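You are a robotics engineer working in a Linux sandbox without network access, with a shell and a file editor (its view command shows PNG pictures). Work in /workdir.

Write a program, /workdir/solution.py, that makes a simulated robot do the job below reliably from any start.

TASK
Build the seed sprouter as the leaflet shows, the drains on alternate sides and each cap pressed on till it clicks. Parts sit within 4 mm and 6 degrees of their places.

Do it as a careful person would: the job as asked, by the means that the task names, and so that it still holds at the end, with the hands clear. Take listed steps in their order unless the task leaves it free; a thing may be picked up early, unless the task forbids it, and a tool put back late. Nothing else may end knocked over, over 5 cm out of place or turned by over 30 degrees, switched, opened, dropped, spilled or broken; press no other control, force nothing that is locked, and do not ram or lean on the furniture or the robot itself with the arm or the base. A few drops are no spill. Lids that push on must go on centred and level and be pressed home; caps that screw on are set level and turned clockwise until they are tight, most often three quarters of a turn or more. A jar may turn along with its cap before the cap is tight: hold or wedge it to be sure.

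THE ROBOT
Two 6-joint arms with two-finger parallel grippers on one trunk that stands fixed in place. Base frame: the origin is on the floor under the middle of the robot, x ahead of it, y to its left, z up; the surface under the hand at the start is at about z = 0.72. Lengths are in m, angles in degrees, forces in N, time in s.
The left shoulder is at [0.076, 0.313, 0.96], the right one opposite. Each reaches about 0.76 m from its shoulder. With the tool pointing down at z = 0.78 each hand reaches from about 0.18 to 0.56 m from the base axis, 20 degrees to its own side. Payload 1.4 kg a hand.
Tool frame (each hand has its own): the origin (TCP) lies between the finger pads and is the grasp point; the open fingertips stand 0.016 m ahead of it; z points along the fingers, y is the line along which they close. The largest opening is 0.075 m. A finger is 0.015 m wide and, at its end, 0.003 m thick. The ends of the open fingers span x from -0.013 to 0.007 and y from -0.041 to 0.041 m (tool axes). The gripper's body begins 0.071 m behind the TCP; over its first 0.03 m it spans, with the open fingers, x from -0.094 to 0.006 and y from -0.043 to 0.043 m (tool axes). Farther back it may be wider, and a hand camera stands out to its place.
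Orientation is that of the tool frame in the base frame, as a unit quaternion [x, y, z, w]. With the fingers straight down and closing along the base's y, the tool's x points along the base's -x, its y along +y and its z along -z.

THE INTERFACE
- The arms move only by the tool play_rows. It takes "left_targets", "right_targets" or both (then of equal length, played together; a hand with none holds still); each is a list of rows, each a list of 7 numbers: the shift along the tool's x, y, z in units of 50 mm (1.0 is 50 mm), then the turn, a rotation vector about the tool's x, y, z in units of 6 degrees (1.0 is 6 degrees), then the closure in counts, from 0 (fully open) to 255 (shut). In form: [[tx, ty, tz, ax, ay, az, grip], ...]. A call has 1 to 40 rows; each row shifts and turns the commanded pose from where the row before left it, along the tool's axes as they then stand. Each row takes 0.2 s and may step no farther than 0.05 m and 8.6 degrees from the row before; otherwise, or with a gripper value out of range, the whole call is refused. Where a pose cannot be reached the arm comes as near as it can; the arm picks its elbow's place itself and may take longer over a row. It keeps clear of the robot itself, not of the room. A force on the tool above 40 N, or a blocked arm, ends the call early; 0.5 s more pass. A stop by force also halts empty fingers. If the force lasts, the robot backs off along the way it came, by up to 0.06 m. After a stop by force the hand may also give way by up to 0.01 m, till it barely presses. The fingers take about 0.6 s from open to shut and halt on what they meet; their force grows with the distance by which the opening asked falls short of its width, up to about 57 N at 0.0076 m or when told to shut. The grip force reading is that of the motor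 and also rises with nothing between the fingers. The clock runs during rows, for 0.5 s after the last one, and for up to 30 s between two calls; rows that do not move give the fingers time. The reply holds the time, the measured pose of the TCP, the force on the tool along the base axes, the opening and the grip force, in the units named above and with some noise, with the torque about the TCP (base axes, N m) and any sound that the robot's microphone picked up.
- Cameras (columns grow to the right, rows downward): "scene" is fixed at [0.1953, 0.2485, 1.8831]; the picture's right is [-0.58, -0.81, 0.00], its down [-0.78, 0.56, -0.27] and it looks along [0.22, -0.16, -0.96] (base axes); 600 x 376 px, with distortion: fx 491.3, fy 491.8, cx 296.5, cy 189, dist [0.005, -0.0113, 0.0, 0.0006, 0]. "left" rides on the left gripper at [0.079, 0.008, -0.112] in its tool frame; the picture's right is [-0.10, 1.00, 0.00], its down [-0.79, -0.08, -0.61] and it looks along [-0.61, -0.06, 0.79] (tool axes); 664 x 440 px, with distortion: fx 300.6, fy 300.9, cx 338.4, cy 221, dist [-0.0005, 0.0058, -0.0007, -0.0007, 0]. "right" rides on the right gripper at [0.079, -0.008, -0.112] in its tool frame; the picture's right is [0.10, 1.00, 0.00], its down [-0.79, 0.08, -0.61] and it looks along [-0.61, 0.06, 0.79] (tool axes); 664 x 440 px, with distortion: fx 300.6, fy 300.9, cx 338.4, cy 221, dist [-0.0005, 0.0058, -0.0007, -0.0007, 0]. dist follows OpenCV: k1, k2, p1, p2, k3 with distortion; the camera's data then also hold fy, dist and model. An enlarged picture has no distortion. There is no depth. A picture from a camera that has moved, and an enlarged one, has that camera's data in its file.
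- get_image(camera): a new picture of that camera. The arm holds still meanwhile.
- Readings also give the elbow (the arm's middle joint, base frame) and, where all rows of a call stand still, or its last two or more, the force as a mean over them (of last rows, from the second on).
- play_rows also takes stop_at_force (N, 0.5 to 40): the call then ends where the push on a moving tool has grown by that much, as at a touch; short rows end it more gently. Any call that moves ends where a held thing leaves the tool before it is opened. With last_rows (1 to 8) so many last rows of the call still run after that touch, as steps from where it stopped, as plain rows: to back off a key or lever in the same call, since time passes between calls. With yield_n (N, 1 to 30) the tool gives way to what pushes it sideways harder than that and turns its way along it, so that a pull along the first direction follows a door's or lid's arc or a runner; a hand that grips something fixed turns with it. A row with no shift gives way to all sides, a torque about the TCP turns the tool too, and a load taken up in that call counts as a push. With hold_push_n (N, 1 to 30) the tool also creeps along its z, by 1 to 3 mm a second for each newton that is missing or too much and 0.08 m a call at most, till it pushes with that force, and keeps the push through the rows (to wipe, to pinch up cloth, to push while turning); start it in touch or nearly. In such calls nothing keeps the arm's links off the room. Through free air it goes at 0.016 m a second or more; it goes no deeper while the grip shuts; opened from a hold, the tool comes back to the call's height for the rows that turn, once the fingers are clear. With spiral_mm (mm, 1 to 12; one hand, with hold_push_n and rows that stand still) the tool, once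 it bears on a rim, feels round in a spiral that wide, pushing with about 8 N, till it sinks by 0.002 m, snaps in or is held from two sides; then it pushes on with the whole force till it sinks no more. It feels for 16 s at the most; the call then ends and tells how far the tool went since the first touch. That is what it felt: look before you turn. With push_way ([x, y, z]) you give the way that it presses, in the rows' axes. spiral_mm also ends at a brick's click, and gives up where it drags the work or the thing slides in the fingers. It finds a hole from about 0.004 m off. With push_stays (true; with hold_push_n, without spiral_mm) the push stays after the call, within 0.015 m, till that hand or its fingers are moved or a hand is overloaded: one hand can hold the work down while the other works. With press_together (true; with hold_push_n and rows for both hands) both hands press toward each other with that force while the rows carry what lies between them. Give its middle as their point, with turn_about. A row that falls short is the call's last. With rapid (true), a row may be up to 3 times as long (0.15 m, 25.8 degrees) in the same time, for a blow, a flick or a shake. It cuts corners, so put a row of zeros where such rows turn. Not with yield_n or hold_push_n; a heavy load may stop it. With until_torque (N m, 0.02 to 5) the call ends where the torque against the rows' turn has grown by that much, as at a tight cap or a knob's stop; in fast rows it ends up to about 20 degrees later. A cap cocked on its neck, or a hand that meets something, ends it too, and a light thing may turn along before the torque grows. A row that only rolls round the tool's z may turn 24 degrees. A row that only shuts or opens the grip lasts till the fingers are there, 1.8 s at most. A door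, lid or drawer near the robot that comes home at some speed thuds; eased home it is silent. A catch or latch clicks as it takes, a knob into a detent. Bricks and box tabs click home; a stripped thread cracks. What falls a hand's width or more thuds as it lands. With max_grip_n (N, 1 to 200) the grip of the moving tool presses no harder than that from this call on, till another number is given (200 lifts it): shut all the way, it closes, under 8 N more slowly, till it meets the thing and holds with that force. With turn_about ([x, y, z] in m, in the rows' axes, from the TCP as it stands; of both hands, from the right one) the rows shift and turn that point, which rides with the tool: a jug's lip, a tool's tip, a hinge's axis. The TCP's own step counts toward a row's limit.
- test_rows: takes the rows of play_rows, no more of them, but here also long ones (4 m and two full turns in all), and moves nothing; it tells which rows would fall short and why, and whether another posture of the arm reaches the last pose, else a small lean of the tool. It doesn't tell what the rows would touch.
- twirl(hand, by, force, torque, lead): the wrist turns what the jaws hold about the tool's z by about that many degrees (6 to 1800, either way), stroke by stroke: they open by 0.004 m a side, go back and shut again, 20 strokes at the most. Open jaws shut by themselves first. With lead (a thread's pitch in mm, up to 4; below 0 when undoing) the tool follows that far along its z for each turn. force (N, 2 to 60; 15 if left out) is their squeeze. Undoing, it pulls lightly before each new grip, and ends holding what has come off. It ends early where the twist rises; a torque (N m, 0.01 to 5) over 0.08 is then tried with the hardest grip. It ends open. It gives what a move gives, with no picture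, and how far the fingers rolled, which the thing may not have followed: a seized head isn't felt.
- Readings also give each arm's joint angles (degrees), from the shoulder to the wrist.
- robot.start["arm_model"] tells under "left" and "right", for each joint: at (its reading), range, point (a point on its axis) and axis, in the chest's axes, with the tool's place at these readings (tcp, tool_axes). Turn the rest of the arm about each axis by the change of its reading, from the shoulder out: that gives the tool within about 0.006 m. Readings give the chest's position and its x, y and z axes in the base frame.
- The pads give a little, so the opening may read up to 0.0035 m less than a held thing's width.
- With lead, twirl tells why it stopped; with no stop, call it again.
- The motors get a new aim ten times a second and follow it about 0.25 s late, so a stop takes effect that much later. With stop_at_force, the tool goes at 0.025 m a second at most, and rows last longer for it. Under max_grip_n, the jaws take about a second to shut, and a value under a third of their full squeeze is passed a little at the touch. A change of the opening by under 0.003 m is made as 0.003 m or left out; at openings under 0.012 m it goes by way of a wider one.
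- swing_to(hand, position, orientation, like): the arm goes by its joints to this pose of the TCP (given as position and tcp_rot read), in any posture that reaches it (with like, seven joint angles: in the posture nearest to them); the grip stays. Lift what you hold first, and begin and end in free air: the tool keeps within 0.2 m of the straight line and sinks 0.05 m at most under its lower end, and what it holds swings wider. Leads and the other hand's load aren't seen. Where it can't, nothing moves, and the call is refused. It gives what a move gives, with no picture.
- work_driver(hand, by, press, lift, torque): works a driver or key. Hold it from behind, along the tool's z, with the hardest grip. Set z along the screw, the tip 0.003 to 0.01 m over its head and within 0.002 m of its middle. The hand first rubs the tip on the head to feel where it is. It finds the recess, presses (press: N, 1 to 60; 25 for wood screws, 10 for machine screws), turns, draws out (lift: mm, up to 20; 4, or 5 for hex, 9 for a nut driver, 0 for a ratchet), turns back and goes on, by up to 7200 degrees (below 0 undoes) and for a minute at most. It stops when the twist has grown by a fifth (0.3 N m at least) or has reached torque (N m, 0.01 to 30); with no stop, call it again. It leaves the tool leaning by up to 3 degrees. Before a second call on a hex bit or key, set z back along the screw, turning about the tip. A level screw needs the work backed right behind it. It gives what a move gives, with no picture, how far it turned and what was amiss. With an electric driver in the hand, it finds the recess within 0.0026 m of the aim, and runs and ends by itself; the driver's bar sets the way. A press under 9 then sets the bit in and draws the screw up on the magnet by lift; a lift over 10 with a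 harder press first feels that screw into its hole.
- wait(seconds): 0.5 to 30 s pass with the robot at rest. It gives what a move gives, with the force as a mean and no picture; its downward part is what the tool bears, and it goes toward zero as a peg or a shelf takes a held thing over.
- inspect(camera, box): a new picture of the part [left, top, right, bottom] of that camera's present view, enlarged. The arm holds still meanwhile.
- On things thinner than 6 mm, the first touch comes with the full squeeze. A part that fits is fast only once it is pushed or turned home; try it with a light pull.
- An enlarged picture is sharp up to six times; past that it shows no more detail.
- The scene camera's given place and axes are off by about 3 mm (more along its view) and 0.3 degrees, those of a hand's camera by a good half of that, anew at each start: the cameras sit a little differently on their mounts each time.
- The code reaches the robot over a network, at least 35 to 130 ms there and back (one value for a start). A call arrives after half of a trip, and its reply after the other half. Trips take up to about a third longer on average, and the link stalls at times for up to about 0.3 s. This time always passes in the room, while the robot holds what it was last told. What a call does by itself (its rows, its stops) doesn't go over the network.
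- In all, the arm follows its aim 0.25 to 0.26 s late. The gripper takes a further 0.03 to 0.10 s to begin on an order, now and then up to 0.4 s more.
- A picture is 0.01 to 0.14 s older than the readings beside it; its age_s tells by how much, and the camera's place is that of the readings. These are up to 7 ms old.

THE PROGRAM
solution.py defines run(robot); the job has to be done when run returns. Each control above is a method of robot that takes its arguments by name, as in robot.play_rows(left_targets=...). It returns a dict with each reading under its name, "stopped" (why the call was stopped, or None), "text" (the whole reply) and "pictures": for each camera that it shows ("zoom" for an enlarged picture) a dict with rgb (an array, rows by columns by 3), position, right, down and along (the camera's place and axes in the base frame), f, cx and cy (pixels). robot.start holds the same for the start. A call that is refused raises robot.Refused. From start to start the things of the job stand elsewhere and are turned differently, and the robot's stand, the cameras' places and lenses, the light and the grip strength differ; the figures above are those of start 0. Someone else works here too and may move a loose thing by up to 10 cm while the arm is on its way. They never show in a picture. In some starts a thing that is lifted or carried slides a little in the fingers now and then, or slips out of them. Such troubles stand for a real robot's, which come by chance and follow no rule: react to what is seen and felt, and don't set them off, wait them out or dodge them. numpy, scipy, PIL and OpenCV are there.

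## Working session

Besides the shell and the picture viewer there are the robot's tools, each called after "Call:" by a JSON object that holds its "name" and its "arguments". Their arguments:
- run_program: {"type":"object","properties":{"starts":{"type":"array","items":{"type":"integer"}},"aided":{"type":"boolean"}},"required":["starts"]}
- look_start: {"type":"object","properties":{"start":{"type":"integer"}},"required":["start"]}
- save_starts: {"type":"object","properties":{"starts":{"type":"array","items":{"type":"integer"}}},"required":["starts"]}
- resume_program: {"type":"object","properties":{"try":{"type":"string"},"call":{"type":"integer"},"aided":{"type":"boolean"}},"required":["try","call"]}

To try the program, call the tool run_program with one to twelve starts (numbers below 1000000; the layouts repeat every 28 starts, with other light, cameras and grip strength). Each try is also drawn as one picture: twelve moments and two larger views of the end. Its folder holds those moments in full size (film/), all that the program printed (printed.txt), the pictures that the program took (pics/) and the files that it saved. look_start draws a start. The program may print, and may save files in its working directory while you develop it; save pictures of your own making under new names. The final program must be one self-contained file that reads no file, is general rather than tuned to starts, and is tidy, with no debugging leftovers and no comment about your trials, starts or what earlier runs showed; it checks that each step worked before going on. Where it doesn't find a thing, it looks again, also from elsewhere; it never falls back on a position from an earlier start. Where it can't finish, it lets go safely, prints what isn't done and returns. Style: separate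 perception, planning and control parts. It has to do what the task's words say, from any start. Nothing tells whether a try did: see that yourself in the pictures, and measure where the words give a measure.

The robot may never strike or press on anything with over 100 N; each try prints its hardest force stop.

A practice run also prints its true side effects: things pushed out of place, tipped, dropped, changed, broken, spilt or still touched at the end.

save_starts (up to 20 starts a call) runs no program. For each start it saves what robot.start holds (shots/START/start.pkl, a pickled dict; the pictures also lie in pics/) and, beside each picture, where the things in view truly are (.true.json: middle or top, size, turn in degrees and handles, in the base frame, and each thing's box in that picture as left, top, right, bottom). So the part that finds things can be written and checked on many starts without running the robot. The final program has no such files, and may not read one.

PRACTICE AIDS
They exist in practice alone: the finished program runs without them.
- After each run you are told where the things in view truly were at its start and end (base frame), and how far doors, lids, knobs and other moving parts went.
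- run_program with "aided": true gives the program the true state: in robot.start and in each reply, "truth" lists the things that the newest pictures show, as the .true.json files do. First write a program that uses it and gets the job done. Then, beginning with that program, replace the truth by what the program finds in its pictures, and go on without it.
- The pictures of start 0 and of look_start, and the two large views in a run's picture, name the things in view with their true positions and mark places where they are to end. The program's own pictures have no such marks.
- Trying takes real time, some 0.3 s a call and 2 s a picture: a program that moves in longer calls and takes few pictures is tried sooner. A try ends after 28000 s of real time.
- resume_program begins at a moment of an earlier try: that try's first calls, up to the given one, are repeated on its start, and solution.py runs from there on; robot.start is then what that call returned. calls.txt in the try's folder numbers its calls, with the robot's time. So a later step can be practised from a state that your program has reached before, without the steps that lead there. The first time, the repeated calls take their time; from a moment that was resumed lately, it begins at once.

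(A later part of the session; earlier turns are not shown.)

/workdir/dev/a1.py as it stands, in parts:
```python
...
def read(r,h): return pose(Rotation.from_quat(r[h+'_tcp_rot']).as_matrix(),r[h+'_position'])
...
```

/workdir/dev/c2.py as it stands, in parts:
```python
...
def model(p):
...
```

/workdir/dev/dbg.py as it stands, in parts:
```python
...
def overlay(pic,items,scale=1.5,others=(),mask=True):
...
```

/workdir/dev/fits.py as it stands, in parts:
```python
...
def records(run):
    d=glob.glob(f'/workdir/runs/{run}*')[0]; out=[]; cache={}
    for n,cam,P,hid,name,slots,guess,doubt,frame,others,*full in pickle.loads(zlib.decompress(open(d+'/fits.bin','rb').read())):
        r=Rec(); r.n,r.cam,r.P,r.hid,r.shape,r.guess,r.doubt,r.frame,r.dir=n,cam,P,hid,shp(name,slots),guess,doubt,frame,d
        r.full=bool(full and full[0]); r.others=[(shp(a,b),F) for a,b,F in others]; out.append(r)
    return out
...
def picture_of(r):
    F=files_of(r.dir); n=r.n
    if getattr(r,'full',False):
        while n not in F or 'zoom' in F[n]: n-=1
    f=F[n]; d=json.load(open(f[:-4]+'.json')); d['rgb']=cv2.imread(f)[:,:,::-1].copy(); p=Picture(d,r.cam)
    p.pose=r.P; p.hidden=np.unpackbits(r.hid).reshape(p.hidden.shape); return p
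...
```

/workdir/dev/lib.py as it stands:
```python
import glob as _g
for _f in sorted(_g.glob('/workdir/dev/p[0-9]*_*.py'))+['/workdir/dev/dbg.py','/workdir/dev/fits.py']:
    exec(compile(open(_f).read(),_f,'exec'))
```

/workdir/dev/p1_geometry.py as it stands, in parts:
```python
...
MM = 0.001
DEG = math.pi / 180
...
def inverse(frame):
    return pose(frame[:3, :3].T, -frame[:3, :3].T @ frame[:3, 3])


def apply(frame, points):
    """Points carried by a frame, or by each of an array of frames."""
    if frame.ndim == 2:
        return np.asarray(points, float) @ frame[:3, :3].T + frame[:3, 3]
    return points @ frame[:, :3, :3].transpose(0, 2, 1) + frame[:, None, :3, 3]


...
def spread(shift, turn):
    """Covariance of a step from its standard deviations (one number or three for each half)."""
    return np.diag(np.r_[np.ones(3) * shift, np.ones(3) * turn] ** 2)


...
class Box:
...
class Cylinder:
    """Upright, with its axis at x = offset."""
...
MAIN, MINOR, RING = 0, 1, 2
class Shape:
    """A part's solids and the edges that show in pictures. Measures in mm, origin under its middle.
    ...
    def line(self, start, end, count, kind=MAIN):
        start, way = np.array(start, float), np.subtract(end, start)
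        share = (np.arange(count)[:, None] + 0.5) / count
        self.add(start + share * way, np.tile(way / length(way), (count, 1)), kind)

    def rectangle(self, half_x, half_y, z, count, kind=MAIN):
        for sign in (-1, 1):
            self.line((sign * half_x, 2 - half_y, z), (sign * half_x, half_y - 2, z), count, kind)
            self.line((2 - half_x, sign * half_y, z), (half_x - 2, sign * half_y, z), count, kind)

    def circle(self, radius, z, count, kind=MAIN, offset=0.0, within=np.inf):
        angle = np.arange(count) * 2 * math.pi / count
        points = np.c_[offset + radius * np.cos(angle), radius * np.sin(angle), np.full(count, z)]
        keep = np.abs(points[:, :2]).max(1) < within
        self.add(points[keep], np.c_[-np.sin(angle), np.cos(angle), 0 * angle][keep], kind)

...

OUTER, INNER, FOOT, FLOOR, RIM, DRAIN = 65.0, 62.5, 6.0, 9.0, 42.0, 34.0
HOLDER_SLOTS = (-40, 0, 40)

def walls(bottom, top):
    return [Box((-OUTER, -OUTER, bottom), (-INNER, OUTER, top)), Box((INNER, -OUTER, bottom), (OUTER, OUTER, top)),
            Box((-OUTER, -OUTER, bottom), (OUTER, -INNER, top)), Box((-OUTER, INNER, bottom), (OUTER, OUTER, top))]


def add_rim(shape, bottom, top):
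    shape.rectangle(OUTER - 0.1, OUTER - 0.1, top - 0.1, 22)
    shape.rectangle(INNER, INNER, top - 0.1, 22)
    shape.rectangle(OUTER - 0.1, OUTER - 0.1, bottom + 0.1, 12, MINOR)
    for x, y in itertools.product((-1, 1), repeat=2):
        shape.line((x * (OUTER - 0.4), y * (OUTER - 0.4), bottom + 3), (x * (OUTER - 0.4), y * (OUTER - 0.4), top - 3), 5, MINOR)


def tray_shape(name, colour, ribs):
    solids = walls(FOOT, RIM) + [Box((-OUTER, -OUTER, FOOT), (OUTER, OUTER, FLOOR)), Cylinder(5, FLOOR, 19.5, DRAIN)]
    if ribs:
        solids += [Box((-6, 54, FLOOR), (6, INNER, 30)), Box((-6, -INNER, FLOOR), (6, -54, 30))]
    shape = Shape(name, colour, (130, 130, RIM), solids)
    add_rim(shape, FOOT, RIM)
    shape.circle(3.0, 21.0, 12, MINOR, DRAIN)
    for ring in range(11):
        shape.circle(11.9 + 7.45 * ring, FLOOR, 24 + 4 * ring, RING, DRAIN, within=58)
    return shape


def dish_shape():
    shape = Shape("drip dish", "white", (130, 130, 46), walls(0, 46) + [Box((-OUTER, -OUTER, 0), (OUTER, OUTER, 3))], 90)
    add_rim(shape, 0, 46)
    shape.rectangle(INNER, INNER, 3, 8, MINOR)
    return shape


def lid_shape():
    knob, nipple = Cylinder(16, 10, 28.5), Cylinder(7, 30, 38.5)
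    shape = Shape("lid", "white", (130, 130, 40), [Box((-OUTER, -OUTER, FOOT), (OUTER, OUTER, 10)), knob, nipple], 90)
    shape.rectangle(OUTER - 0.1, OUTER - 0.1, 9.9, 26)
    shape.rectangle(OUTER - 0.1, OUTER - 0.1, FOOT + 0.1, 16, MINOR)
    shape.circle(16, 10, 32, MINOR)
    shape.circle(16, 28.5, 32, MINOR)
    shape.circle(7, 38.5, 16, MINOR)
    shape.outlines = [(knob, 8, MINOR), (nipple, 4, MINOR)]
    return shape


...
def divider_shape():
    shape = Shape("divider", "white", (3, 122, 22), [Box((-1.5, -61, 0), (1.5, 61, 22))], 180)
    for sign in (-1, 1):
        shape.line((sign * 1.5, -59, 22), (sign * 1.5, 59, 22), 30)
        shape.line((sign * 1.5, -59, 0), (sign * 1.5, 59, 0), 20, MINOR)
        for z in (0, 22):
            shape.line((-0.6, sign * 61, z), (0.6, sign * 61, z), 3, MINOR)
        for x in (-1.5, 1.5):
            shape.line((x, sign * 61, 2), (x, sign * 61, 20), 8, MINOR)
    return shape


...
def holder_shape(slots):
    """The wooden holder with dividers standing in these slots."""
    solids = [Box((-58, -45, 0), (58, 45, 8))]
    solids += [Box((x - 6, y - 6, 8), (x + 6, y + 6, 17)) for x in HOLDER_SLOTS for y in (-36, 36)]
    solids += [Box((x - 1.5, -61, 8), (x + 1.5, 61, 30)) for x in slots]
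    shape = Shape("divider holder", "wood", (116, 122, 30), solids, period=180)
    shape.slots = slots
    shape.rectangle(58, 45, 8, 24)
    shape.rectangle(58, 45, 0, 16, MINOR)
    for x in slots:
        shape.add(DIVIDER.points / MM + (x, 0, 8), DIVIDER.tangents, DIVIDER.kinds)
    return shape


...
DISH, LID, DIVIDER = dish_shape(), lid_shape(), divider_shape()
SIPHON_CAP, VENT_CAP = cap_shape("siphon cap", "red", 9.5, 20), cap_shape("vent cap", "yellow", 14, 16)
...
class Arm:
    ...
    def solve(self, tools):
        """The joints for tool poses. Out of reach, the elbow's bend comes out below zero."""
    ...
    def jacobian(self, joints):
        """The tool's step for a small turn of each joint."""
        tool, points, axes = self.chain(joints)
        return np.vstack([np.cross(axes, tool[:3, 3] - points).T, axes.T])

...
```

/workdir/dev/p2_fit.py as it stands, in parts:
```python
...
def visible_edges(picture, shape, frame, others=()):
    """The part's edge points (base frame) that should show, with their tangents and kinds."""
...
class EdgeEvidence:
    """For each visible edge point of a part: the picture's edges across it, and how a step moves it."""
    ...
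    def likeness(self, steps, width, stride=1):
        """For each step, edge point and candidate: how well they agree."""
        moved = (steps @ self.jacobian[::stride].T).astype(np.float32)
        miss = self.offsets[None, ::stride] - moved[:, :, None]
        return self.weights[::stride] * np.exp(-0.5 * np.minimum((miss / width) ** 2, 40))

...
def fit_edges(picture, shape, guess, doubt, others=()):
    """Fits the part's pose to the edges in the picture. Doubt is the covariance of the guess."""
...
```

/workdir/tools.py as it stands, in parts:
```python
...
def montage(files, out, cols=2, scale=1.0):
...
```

View /workdir/tmp/a.png

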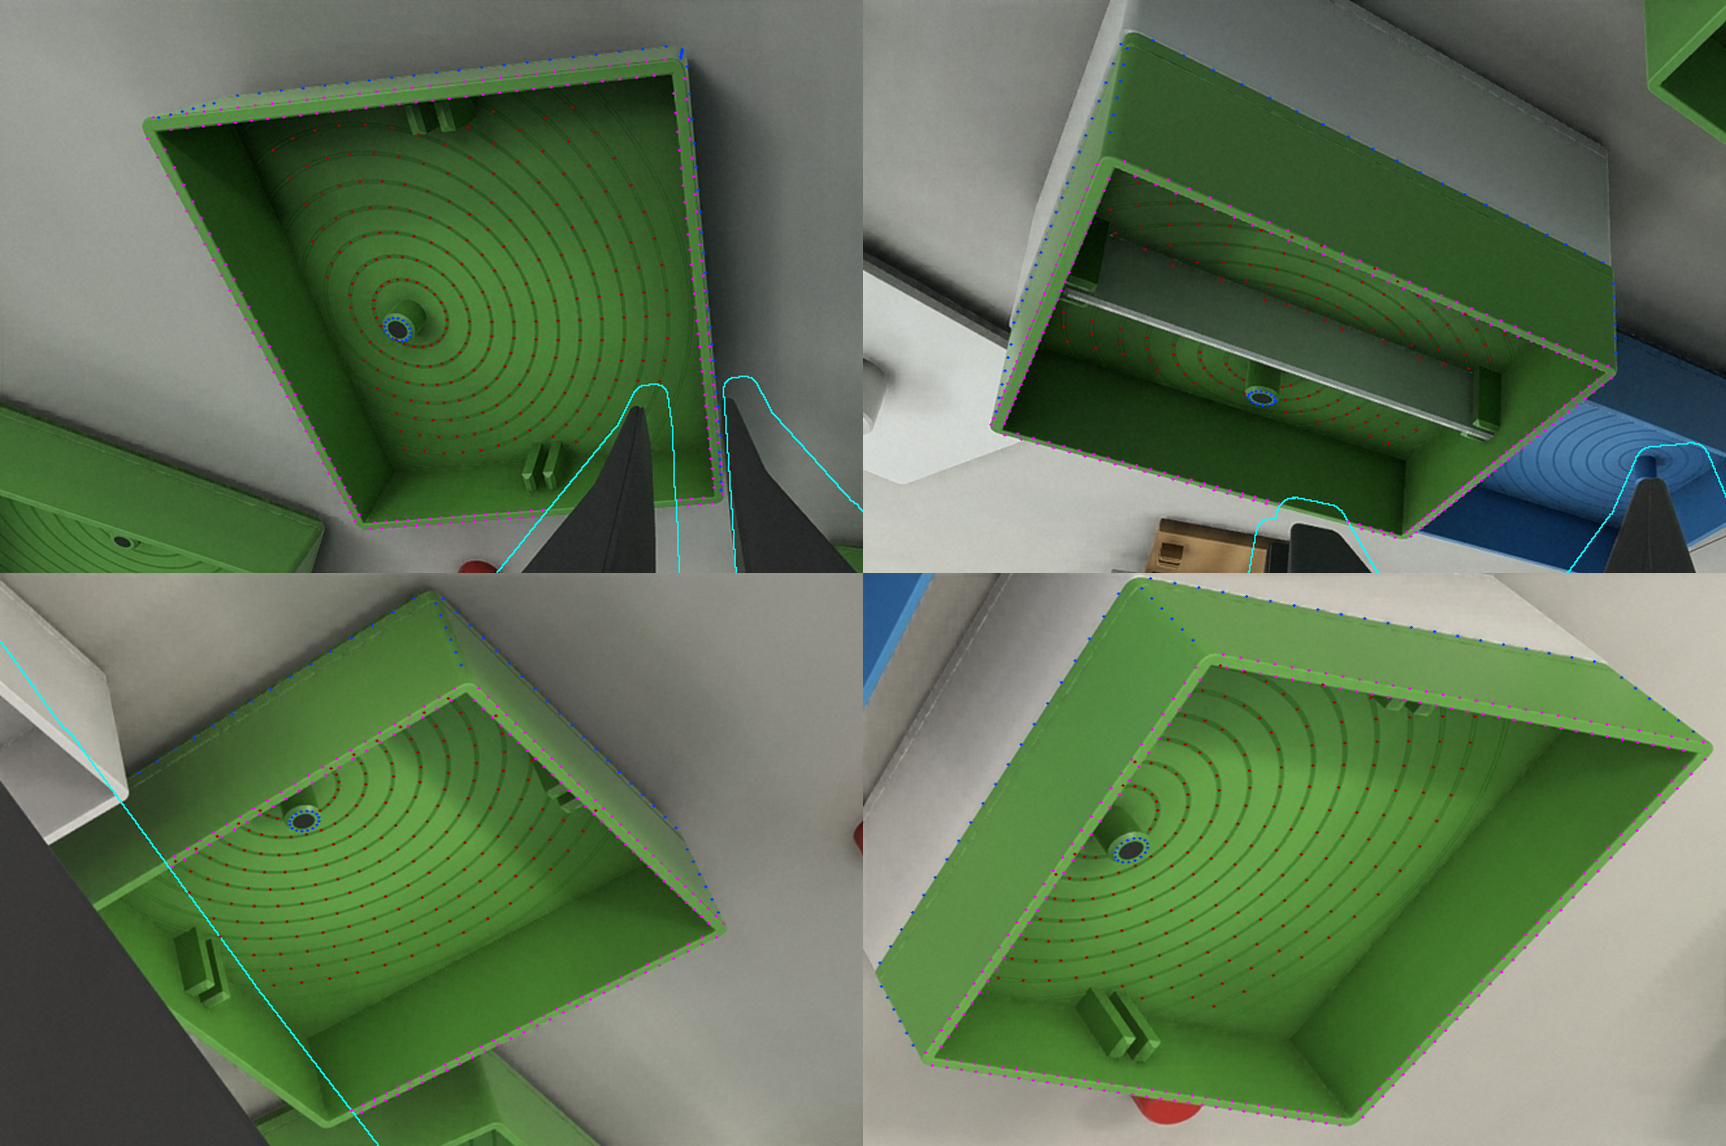

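```bash
cd /workdir/dev && python3 - <<'P'
s=open('p1_geometry.py').read()
s=s.replace("OUTER, INNER, FOOT, FLOOR, RIM, DRAIN = 65.0, 62.5, 6.0, 9.0, 42.0, 34.0","OUTER, INNER, FOOT, FLOOR, RIM, DRAIN = 65.0, 62.0, 7.0, 11.0, 42.0, 33.0")
s=s.replace("bottom + 0.1, 12, MINOR)","bottom + 0.5, 12, MINOR)").replace("(OUTER - 0.4)","(OUTER - 0.8)")
s=s.replace("Cylinder(5, FLOOR, 19.5, DRAIN)","Cylinder(5, FLOOR, 22, DRAIN)").replace("shape.circle(3.0, 21.0, 12, MINOR, DRAIN)","shape.circle(3.0, 23.5, 12, MINOR, DRAIN)")
s=s.replace("shape.circle(11.9 + 7.45 * ring, FLOOR,","shape.circle(11.7 + 7.31 * ring, FLOOR + 0.5,")
s=s.replace("(6, INNER, 30)), Box((-6, -INNER, FLOOR), (6, -54, 30))","(6, INNER, 32)), Box((-6, -INNER, FLOOR), (6, -54, 32))")
open('p1_geometry.py','w').write(s)
P
cat > c3.py <<'P'
from lib import *
def adjust(name,names,p0,model,fixed,pick,minseen=40):
    data=[]; p0=np.array(p0,float)
    for run in sys.argv[2:]:
        R=records(run); last={r.n:r for r in R if pick(r) and r.cam!='scene'}
        for r in list(last.values()):
            try: p=picture_of(r)
            except Exception: continue
            if not p.lens.any(): data.append([r,p,r.frame])
    print(name,len(data)); p=p0.copy(); names=names.split()
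    for it in range(5):
        H=np.zeros((len(p),)*2); g=np.zeros(len(p)); q=[]; good=[]
        for d in data:
            r,pic,F=d
            s=model(p,r); D=np.stack([(model(p+0.01*e,r).points-s.points)/0.01 for e in np.eye(len(p))],-1); tree=cKDTree(s.points)
            f=fit_edges(pic,s,F,spread(2*MM,1*DEG) if it<2 else spread(0.6*MM,0.3*DEG),r.others); d[2]=F=f.frame
            if f.main<0.65 or f.seen<minseen: continue
            q.append((f.main,f.minor)); good.append((r,pic,F,s))
            ev=EdgeEvidence(pic,s,F,spread(0.3*MM,0.1*DEG),r.others); P,_,_=visible_edges(pic,s,F,r.others); dist,idx=tree.query(apply(inverse(F),P))
            J=np.c_[ev.jacobian,np.einsum('ni,ij,njk->nk',ev.jacobian[:,:3],F[:3,:3],D[idx])*(dist<1e-6)[:,None]]
            like=ev.likeness(np.zeros((1,6)),2.0 if it<3 else 1.0)[0]; sh=like/(like.sum(1,keepdims=True)+0.15)
            A=(J.T*sh.sum(1))@J; b=(sh*ev.offsets).sum(1)@J
            K=A[6:,:6]@np.linalg.inv(A[:6,:6]+np.linalg.inv(spread(3*MM,1*DEG))); H+=A[6:,6:]-K@A[:6,6:]; g+=b[6:]-K@b[:6]
        pr=np.diag([1e4 if n in fixed else 2. for n in names])
        p+=np.linalg.solve(H+pr,g+pr@(p0-p))
        if it in (0,4): print(len(q),np.round(np.mean(q,0),3),' '.join('%s=%.2f'%x for x in zip(names,p)),flush=True)
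    return [overlay(pic,[(s,F)],1.0,r.others) for r,pic,F,s in good[::max(1,len(good)//2)][:2]]
def dish(p,r):
    s=Shape('d','white',(130,130,46),DISH.solids,90); s.rectangle(p[0],p[0],45.9,22); s.rectangle(p[1],p[1],45.9,22); s.rectangle(p[2],p[2],p[3],12,MINOR); s.rectangle(p[1],p[1],p[4],8,MINOR); return s
def lid(p,r):
    s=Shape('l','white',(130,130,40),[Box((-64.5,-64.5,7.5),(64.5,64.5,9.5)),Cylinder(15,10,27),Cylinder(6,30,37)],90)
    s.rectangle(p[0],p[0],p[1],26); s.rectangle(64.9,64.9,p[2],16,MINOR); s.circle(p[3],p[1],32,MINOR); s.circle(p[4],p[5],32,MINOR); s.circle(p[6],p[7],16,MINOR); return s
ims=adjust('dish','outer inner ob zb floor',[64.9,62,64.9,0.3,3],dish,['outer'],lambda r:r.shape is DISH)
ims+=adjust('lid','outer top bot rk rkt zk rn zn',[64.9,10.5,7.3,16,16,28.5,7,38.5],lid,['outer','top'],lambda r:r.shape is LID)
for sel in (lambda r:r.shape.colour=='wood',lambda r:r.shape is VENT_CAP):
    R=[r for run in sys.argv[2:] for r in records(run) if sel(r) and r.cam!='scene' and r.n>0]; k=0
    for r in R[::-1]:
        try: p=picture_of(r)
        except Exception: continue
        if not p.lens.any() and k<1:
            f=fit_edges(p,r.shape,r.frame,spread(MM,0.5*DEG),r.others)
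            if f.main>0.7: ims.append(overlay(p,[(r.shape,f.frame)],1.0,r.others)); k+=1
montage(ims,'/workdir/tmp/a.png',3)
P
rm -f ../tmp/a.png; time python3 c3.py x 009_start1 009_start2
```

```text
dish 29
18 [0.928 0.656] outer=64.90 inner=62.06 ob=65.09 zb=0.85 floor=3.08
19 [0.927 0.657] outer=64.90 inner=62.01 ob=64.97 zb=0.50 floor=3.41
lid 19
19 [0.952 0.478] outer=64.89 top=10.50 bot=7.04 rk=16.23 rkt=15.85 zk=28.98 rn=6.94 zn=38.65
19 [0.954 0.686] outer=64.90 top=10.50 bot=7.02 rk=16.74 rkt=15.89 zk=29.71 rn=6.94 zn=38.81
real	0m13.267s
user	0m24.149s
sys	0m0.119s
```

View /workdir/tmp/a.png

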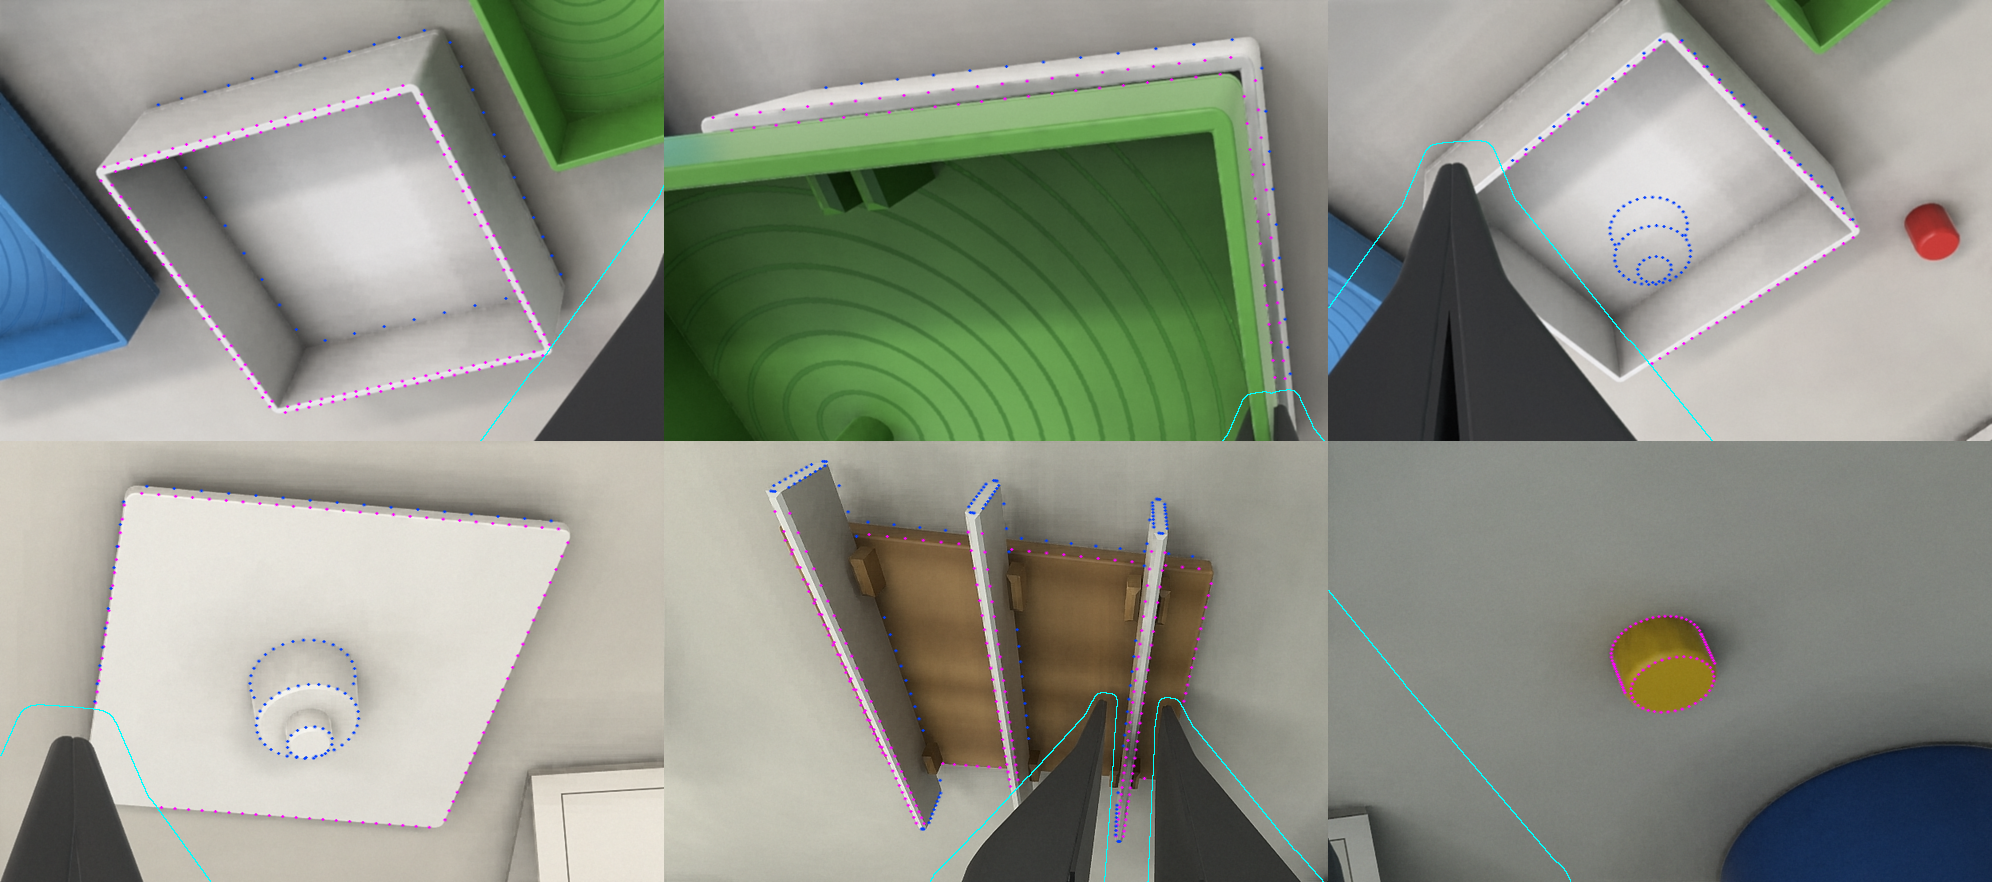

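```bash
cd /workdir/dev && python3 - <<'P'
s=open('c3.py').read()
s=s[:s.index("ims=adjust('dish'")]+'''
def holder(p,r):
    hx,hy,zt,zb,sp,dt,dw,dl,db=p
    s=Shape('h','wood',(116,122,30),[Box((-57,-43,0.5),(57,43,7.5))]+r.shape.solids[1:],180); s.rectangle(hx,hy,zt,24); s.rectangle(hx,hy,zb,16,MINOR)
    for x in r.shape.slots:
        x=x/40*sp
        for sign in (-1,1):
            s.line((x+sign*dw,-59,dt),(x+sign*dw,59,dt),30); s.line((x+sign*1.5,-59,db),(x+sign*1.5,59,db),20,MINOR)
            for z in (db,dt): s.line((x-0.6,sign*dl,z),(x+0.6,sign*dl,z),3,MINOR)
            for u in (-1.5,1.5): s.line((x+u,sign*dl,10),(x+u,sign*dl,28),8,MINOR)
    return s
def div(p,r):
    dt,dw,dl,db=p; s=Shape('v','white',(3,122,22),[Box((-1.2,-60,0.3),(1.2,60,21.5))],180)
    for sign in (-1,1):
        s.line((sign*dw,-59,dt),(sign*dw,59,dt),30); s.line((sign*1.5,-59,db),(sign*1.5,59,db),20,MINOR)
        for z in (db,dt): s.line((-0.6,sign*dl,z),(0.6,sign*dl,z),3,MINOR)
        for u in (-1.5,1.5): s.line((u,sign*dl,2),(u,sign*dl,20),8,MINOR)
    return s
ims=adjust('holder','hx hy zt zb sp dt dw dl db',[58,45,8,0,40,30,1.5,61,8],holder,['zt','sp'],lambda r:r.shape.colour=='wood')
ims+=adjust('div','dt dw dl db',[22,1.5,61,0],div,['dt'],lambda r:r.shape is DIVIDER,20)
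R=[r for run in sys.argv[2:] for r in records(run) if r.shape is DIVIDER]
for r in (R[len(R)//4],R[-6]): ims.append(overlay(picture_of(r),[(r.shape,r.frame)],1.0,r.others))
montage(ims,'/workdir/tmp/a.png',3)
'''
open('c4.py','w').write(s)
P
rm -f ../tmp/a.png; time python3 c4.py x 009_start1 009_start2; grep -o '"name": "divider holder[^}]*' ../shots/2/pics/*scene*.true.json
```

```text
holder 21
11 [0.915 0.73 ] hx=57.98 hy=44.94 zt=8.00 zb=0.07 sp=40.00 dt=29.86 dw=1.50 dl=60.98 db=8.27
11 [0.941 0.854] hx=57.90 hy=44.87 zt=8.00 zb=0.76 sp=40.00 dt=29.61 dw=1.56 dl=61.13 db=9.28
div 22
22 [0.868 0.786] dt=22.00 dw=1.47 dl=60.99 db=0.09
22 [0.839 0.786] dt=22.00 dw=1.50 dl=61.14 db=0.37
"name": "divider holder", "centre": [0.507, -0.311, 0.728], "size": [0.116, 0.09, 0.017], "yaw": -81.0, "tilt": 0, "foot_top_z": [0.72, 0.737], "box": [391, 81, 448, 133]
real	0m13.073s
user	0m24.322s
sys	0m0.108s
```

View /workdir/tmp/a.png

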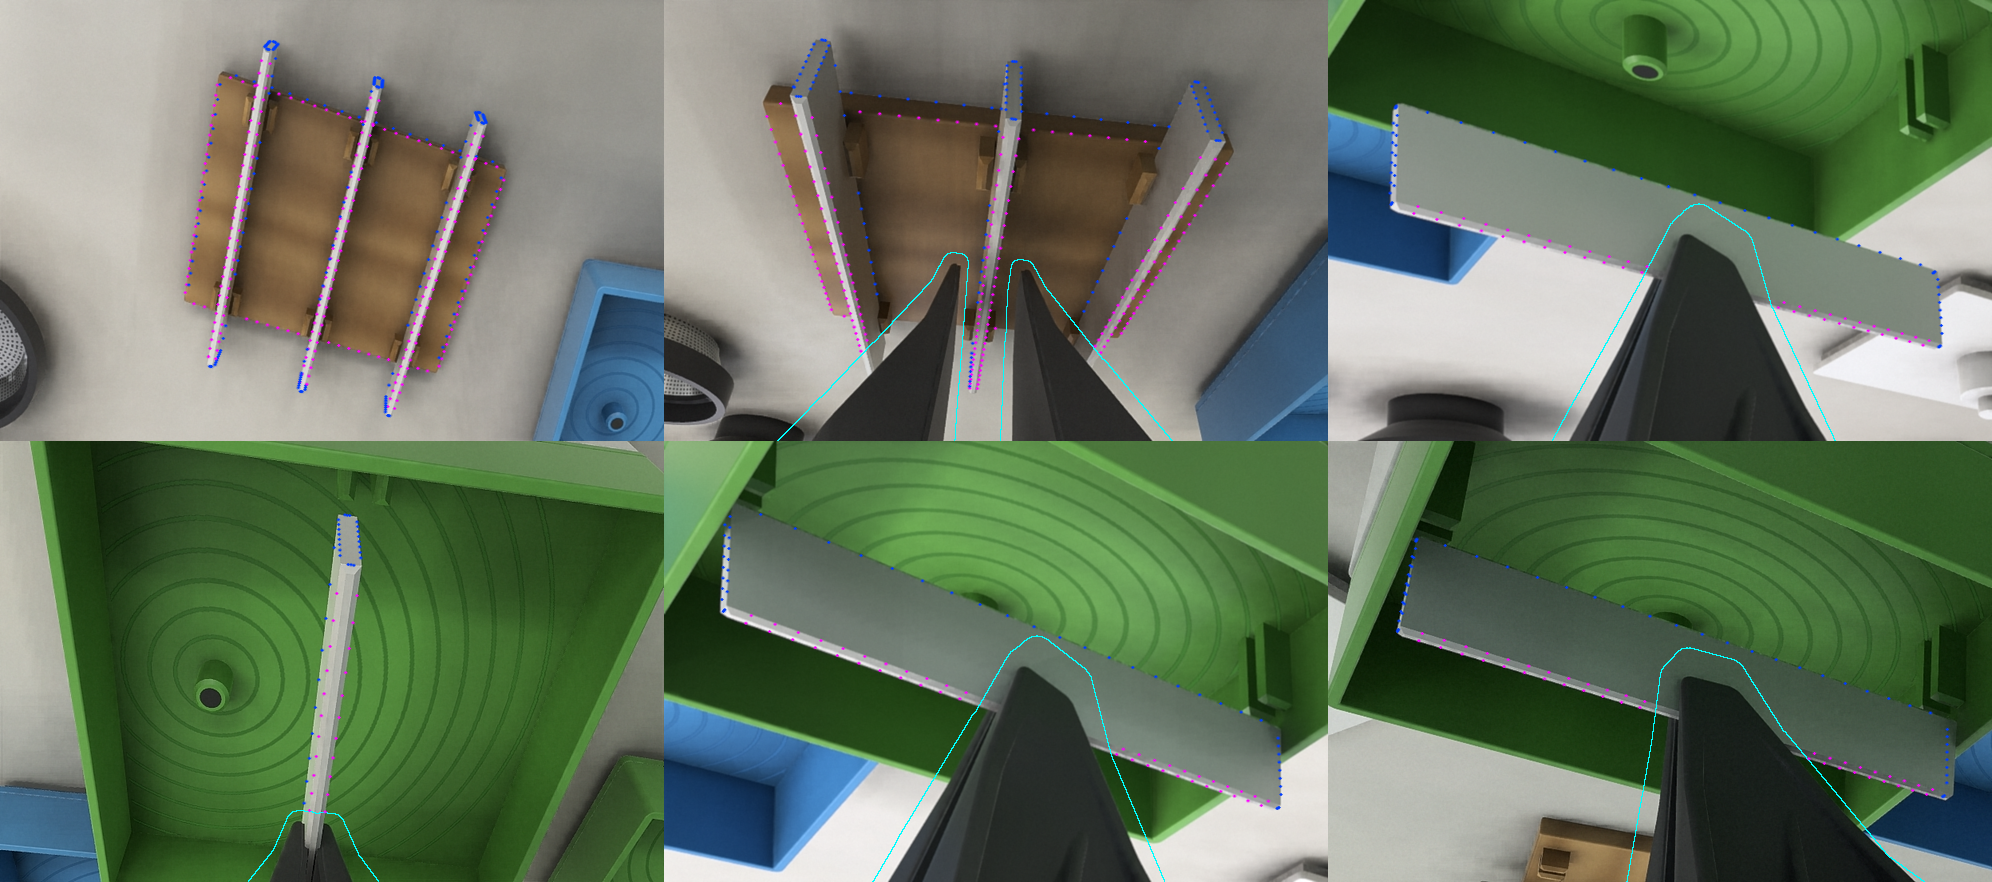

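```bash
cd /workdir/dev && python3 - <<'P'
def sub(f,pairs):
    s=open(f).read()
    for a,b in pairs:
        assert a in s,(f,a)
        s=s.replace(a,b)
    open(f,'w').write(s)
sub('p1_geometry.py',[
("Cylinder(16, 10, 28.5), Cylinder(7, 30, 38.5)","Cylinder(16, FLOOR, 29.5), Cylinder(7, 30, 39)"),
("(OUTER, OUTER, 10)), knob","(OUTER, OUTER, FLOOR)), knob"),
("OUTER - 0.1, 9.9, 26)","OUTER - 0.1, FLOOR - 0.1, 26)"),("FOOT + 0.1, 16, MINOR","FOOT + 0.4, 16, MINOR"),
("shape.circle(16, 10, 32, MINOR)","shape.circle(16, FLOOR, 32, MINOR)"),("shape.circle(16, 28.5, 32","shape.circle(16, 29.5, 32"),("shape.circle(7, 38.5,","shape.circle(7, 39,"),
("shape.line((sign * 1.5, -59, 22), (sign * 1.5, 59, 22), 30)","shape.line((sign * 1.5, -59, 21.8), (sign * 1.5, 59, 21.8), 30)"),
("shape.line((sign * 1.5, -59, 0), (sign * 1.5, 59, 0), 20, MINOR)","shape.line((sign * 1.5, -59, 0.3), (sign * 1.5, 59, 0.3), 20, MINOR)"),
("[Box((-1.5, -61, 0), (1.5, 61, 22))], 180)","[Box((-1.5, -61, 0.3), (1.5, 61, 21.8))], 180)"),
("solids += [Box((x - 1.5, -61, 8), (x + 1.5, 61, 30)) for x in slots]","solids += [Box((x - 1.5, -61, 8.3), (x + 1.5, 61, 29.8)) for x in slots]"),
("""def walls(bottom, top):
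""","""def walls(bottom, top):
    bottom += 0.5
"""),
("[Box((-OUTER, -OUTER, FOOT), (OUTER, OUTER, FLOOR)), Cylinder(5","[Box((-INNER, -INNER, FOOT + 0.5), (INNER, INNER, FLOOR)), Cylinder(5"),
("[Box((-OUTER, -OUTER, 0), (OUTER, OUTER, 3))], 90)","[Box((-INNER, -INNER, 0.5), (INNER, INNER, 3))], 90)"),
("[Box((-OUTER, -OUTER, FOOT), (OUTER, OUTER, FLOOR)), knob","[Box((-OUTER, -OUTER, FOOT + 0.4), (OUTER, OUTER, FLOOR)), knob"),
("(x * (OUTER - 0.8), y * (OUTER - 0.8), bottom + 3), (x * (OUTER - 0.8), y * (OUTER - 0.8), top - 3)","(x * (OUTER - 0.4), y * (OUTER - 0.4), bottom + 3), (x * (OUTER - 0.4), y * (OUTER - 0.4), top - 3)"),
])
s=open('p1_geometry.py').read()
a=s.index("    for x, y in itertools.product((-1, 1), repeat=2):\n        shape.line((x * (OUTER"); b=s.index("def tray_shape")
print(s[a:b])
P
```

```text
    for x, y in itertools.product((-1, 1), repeat=2):
        shape.line((x * (OUTER - 0.4), y * (OUTER - 0.4), bottom + 3), (x * (OUTER - 0.4), y * (OUTER - 0.4), top - 3), 5, MINOR)
```

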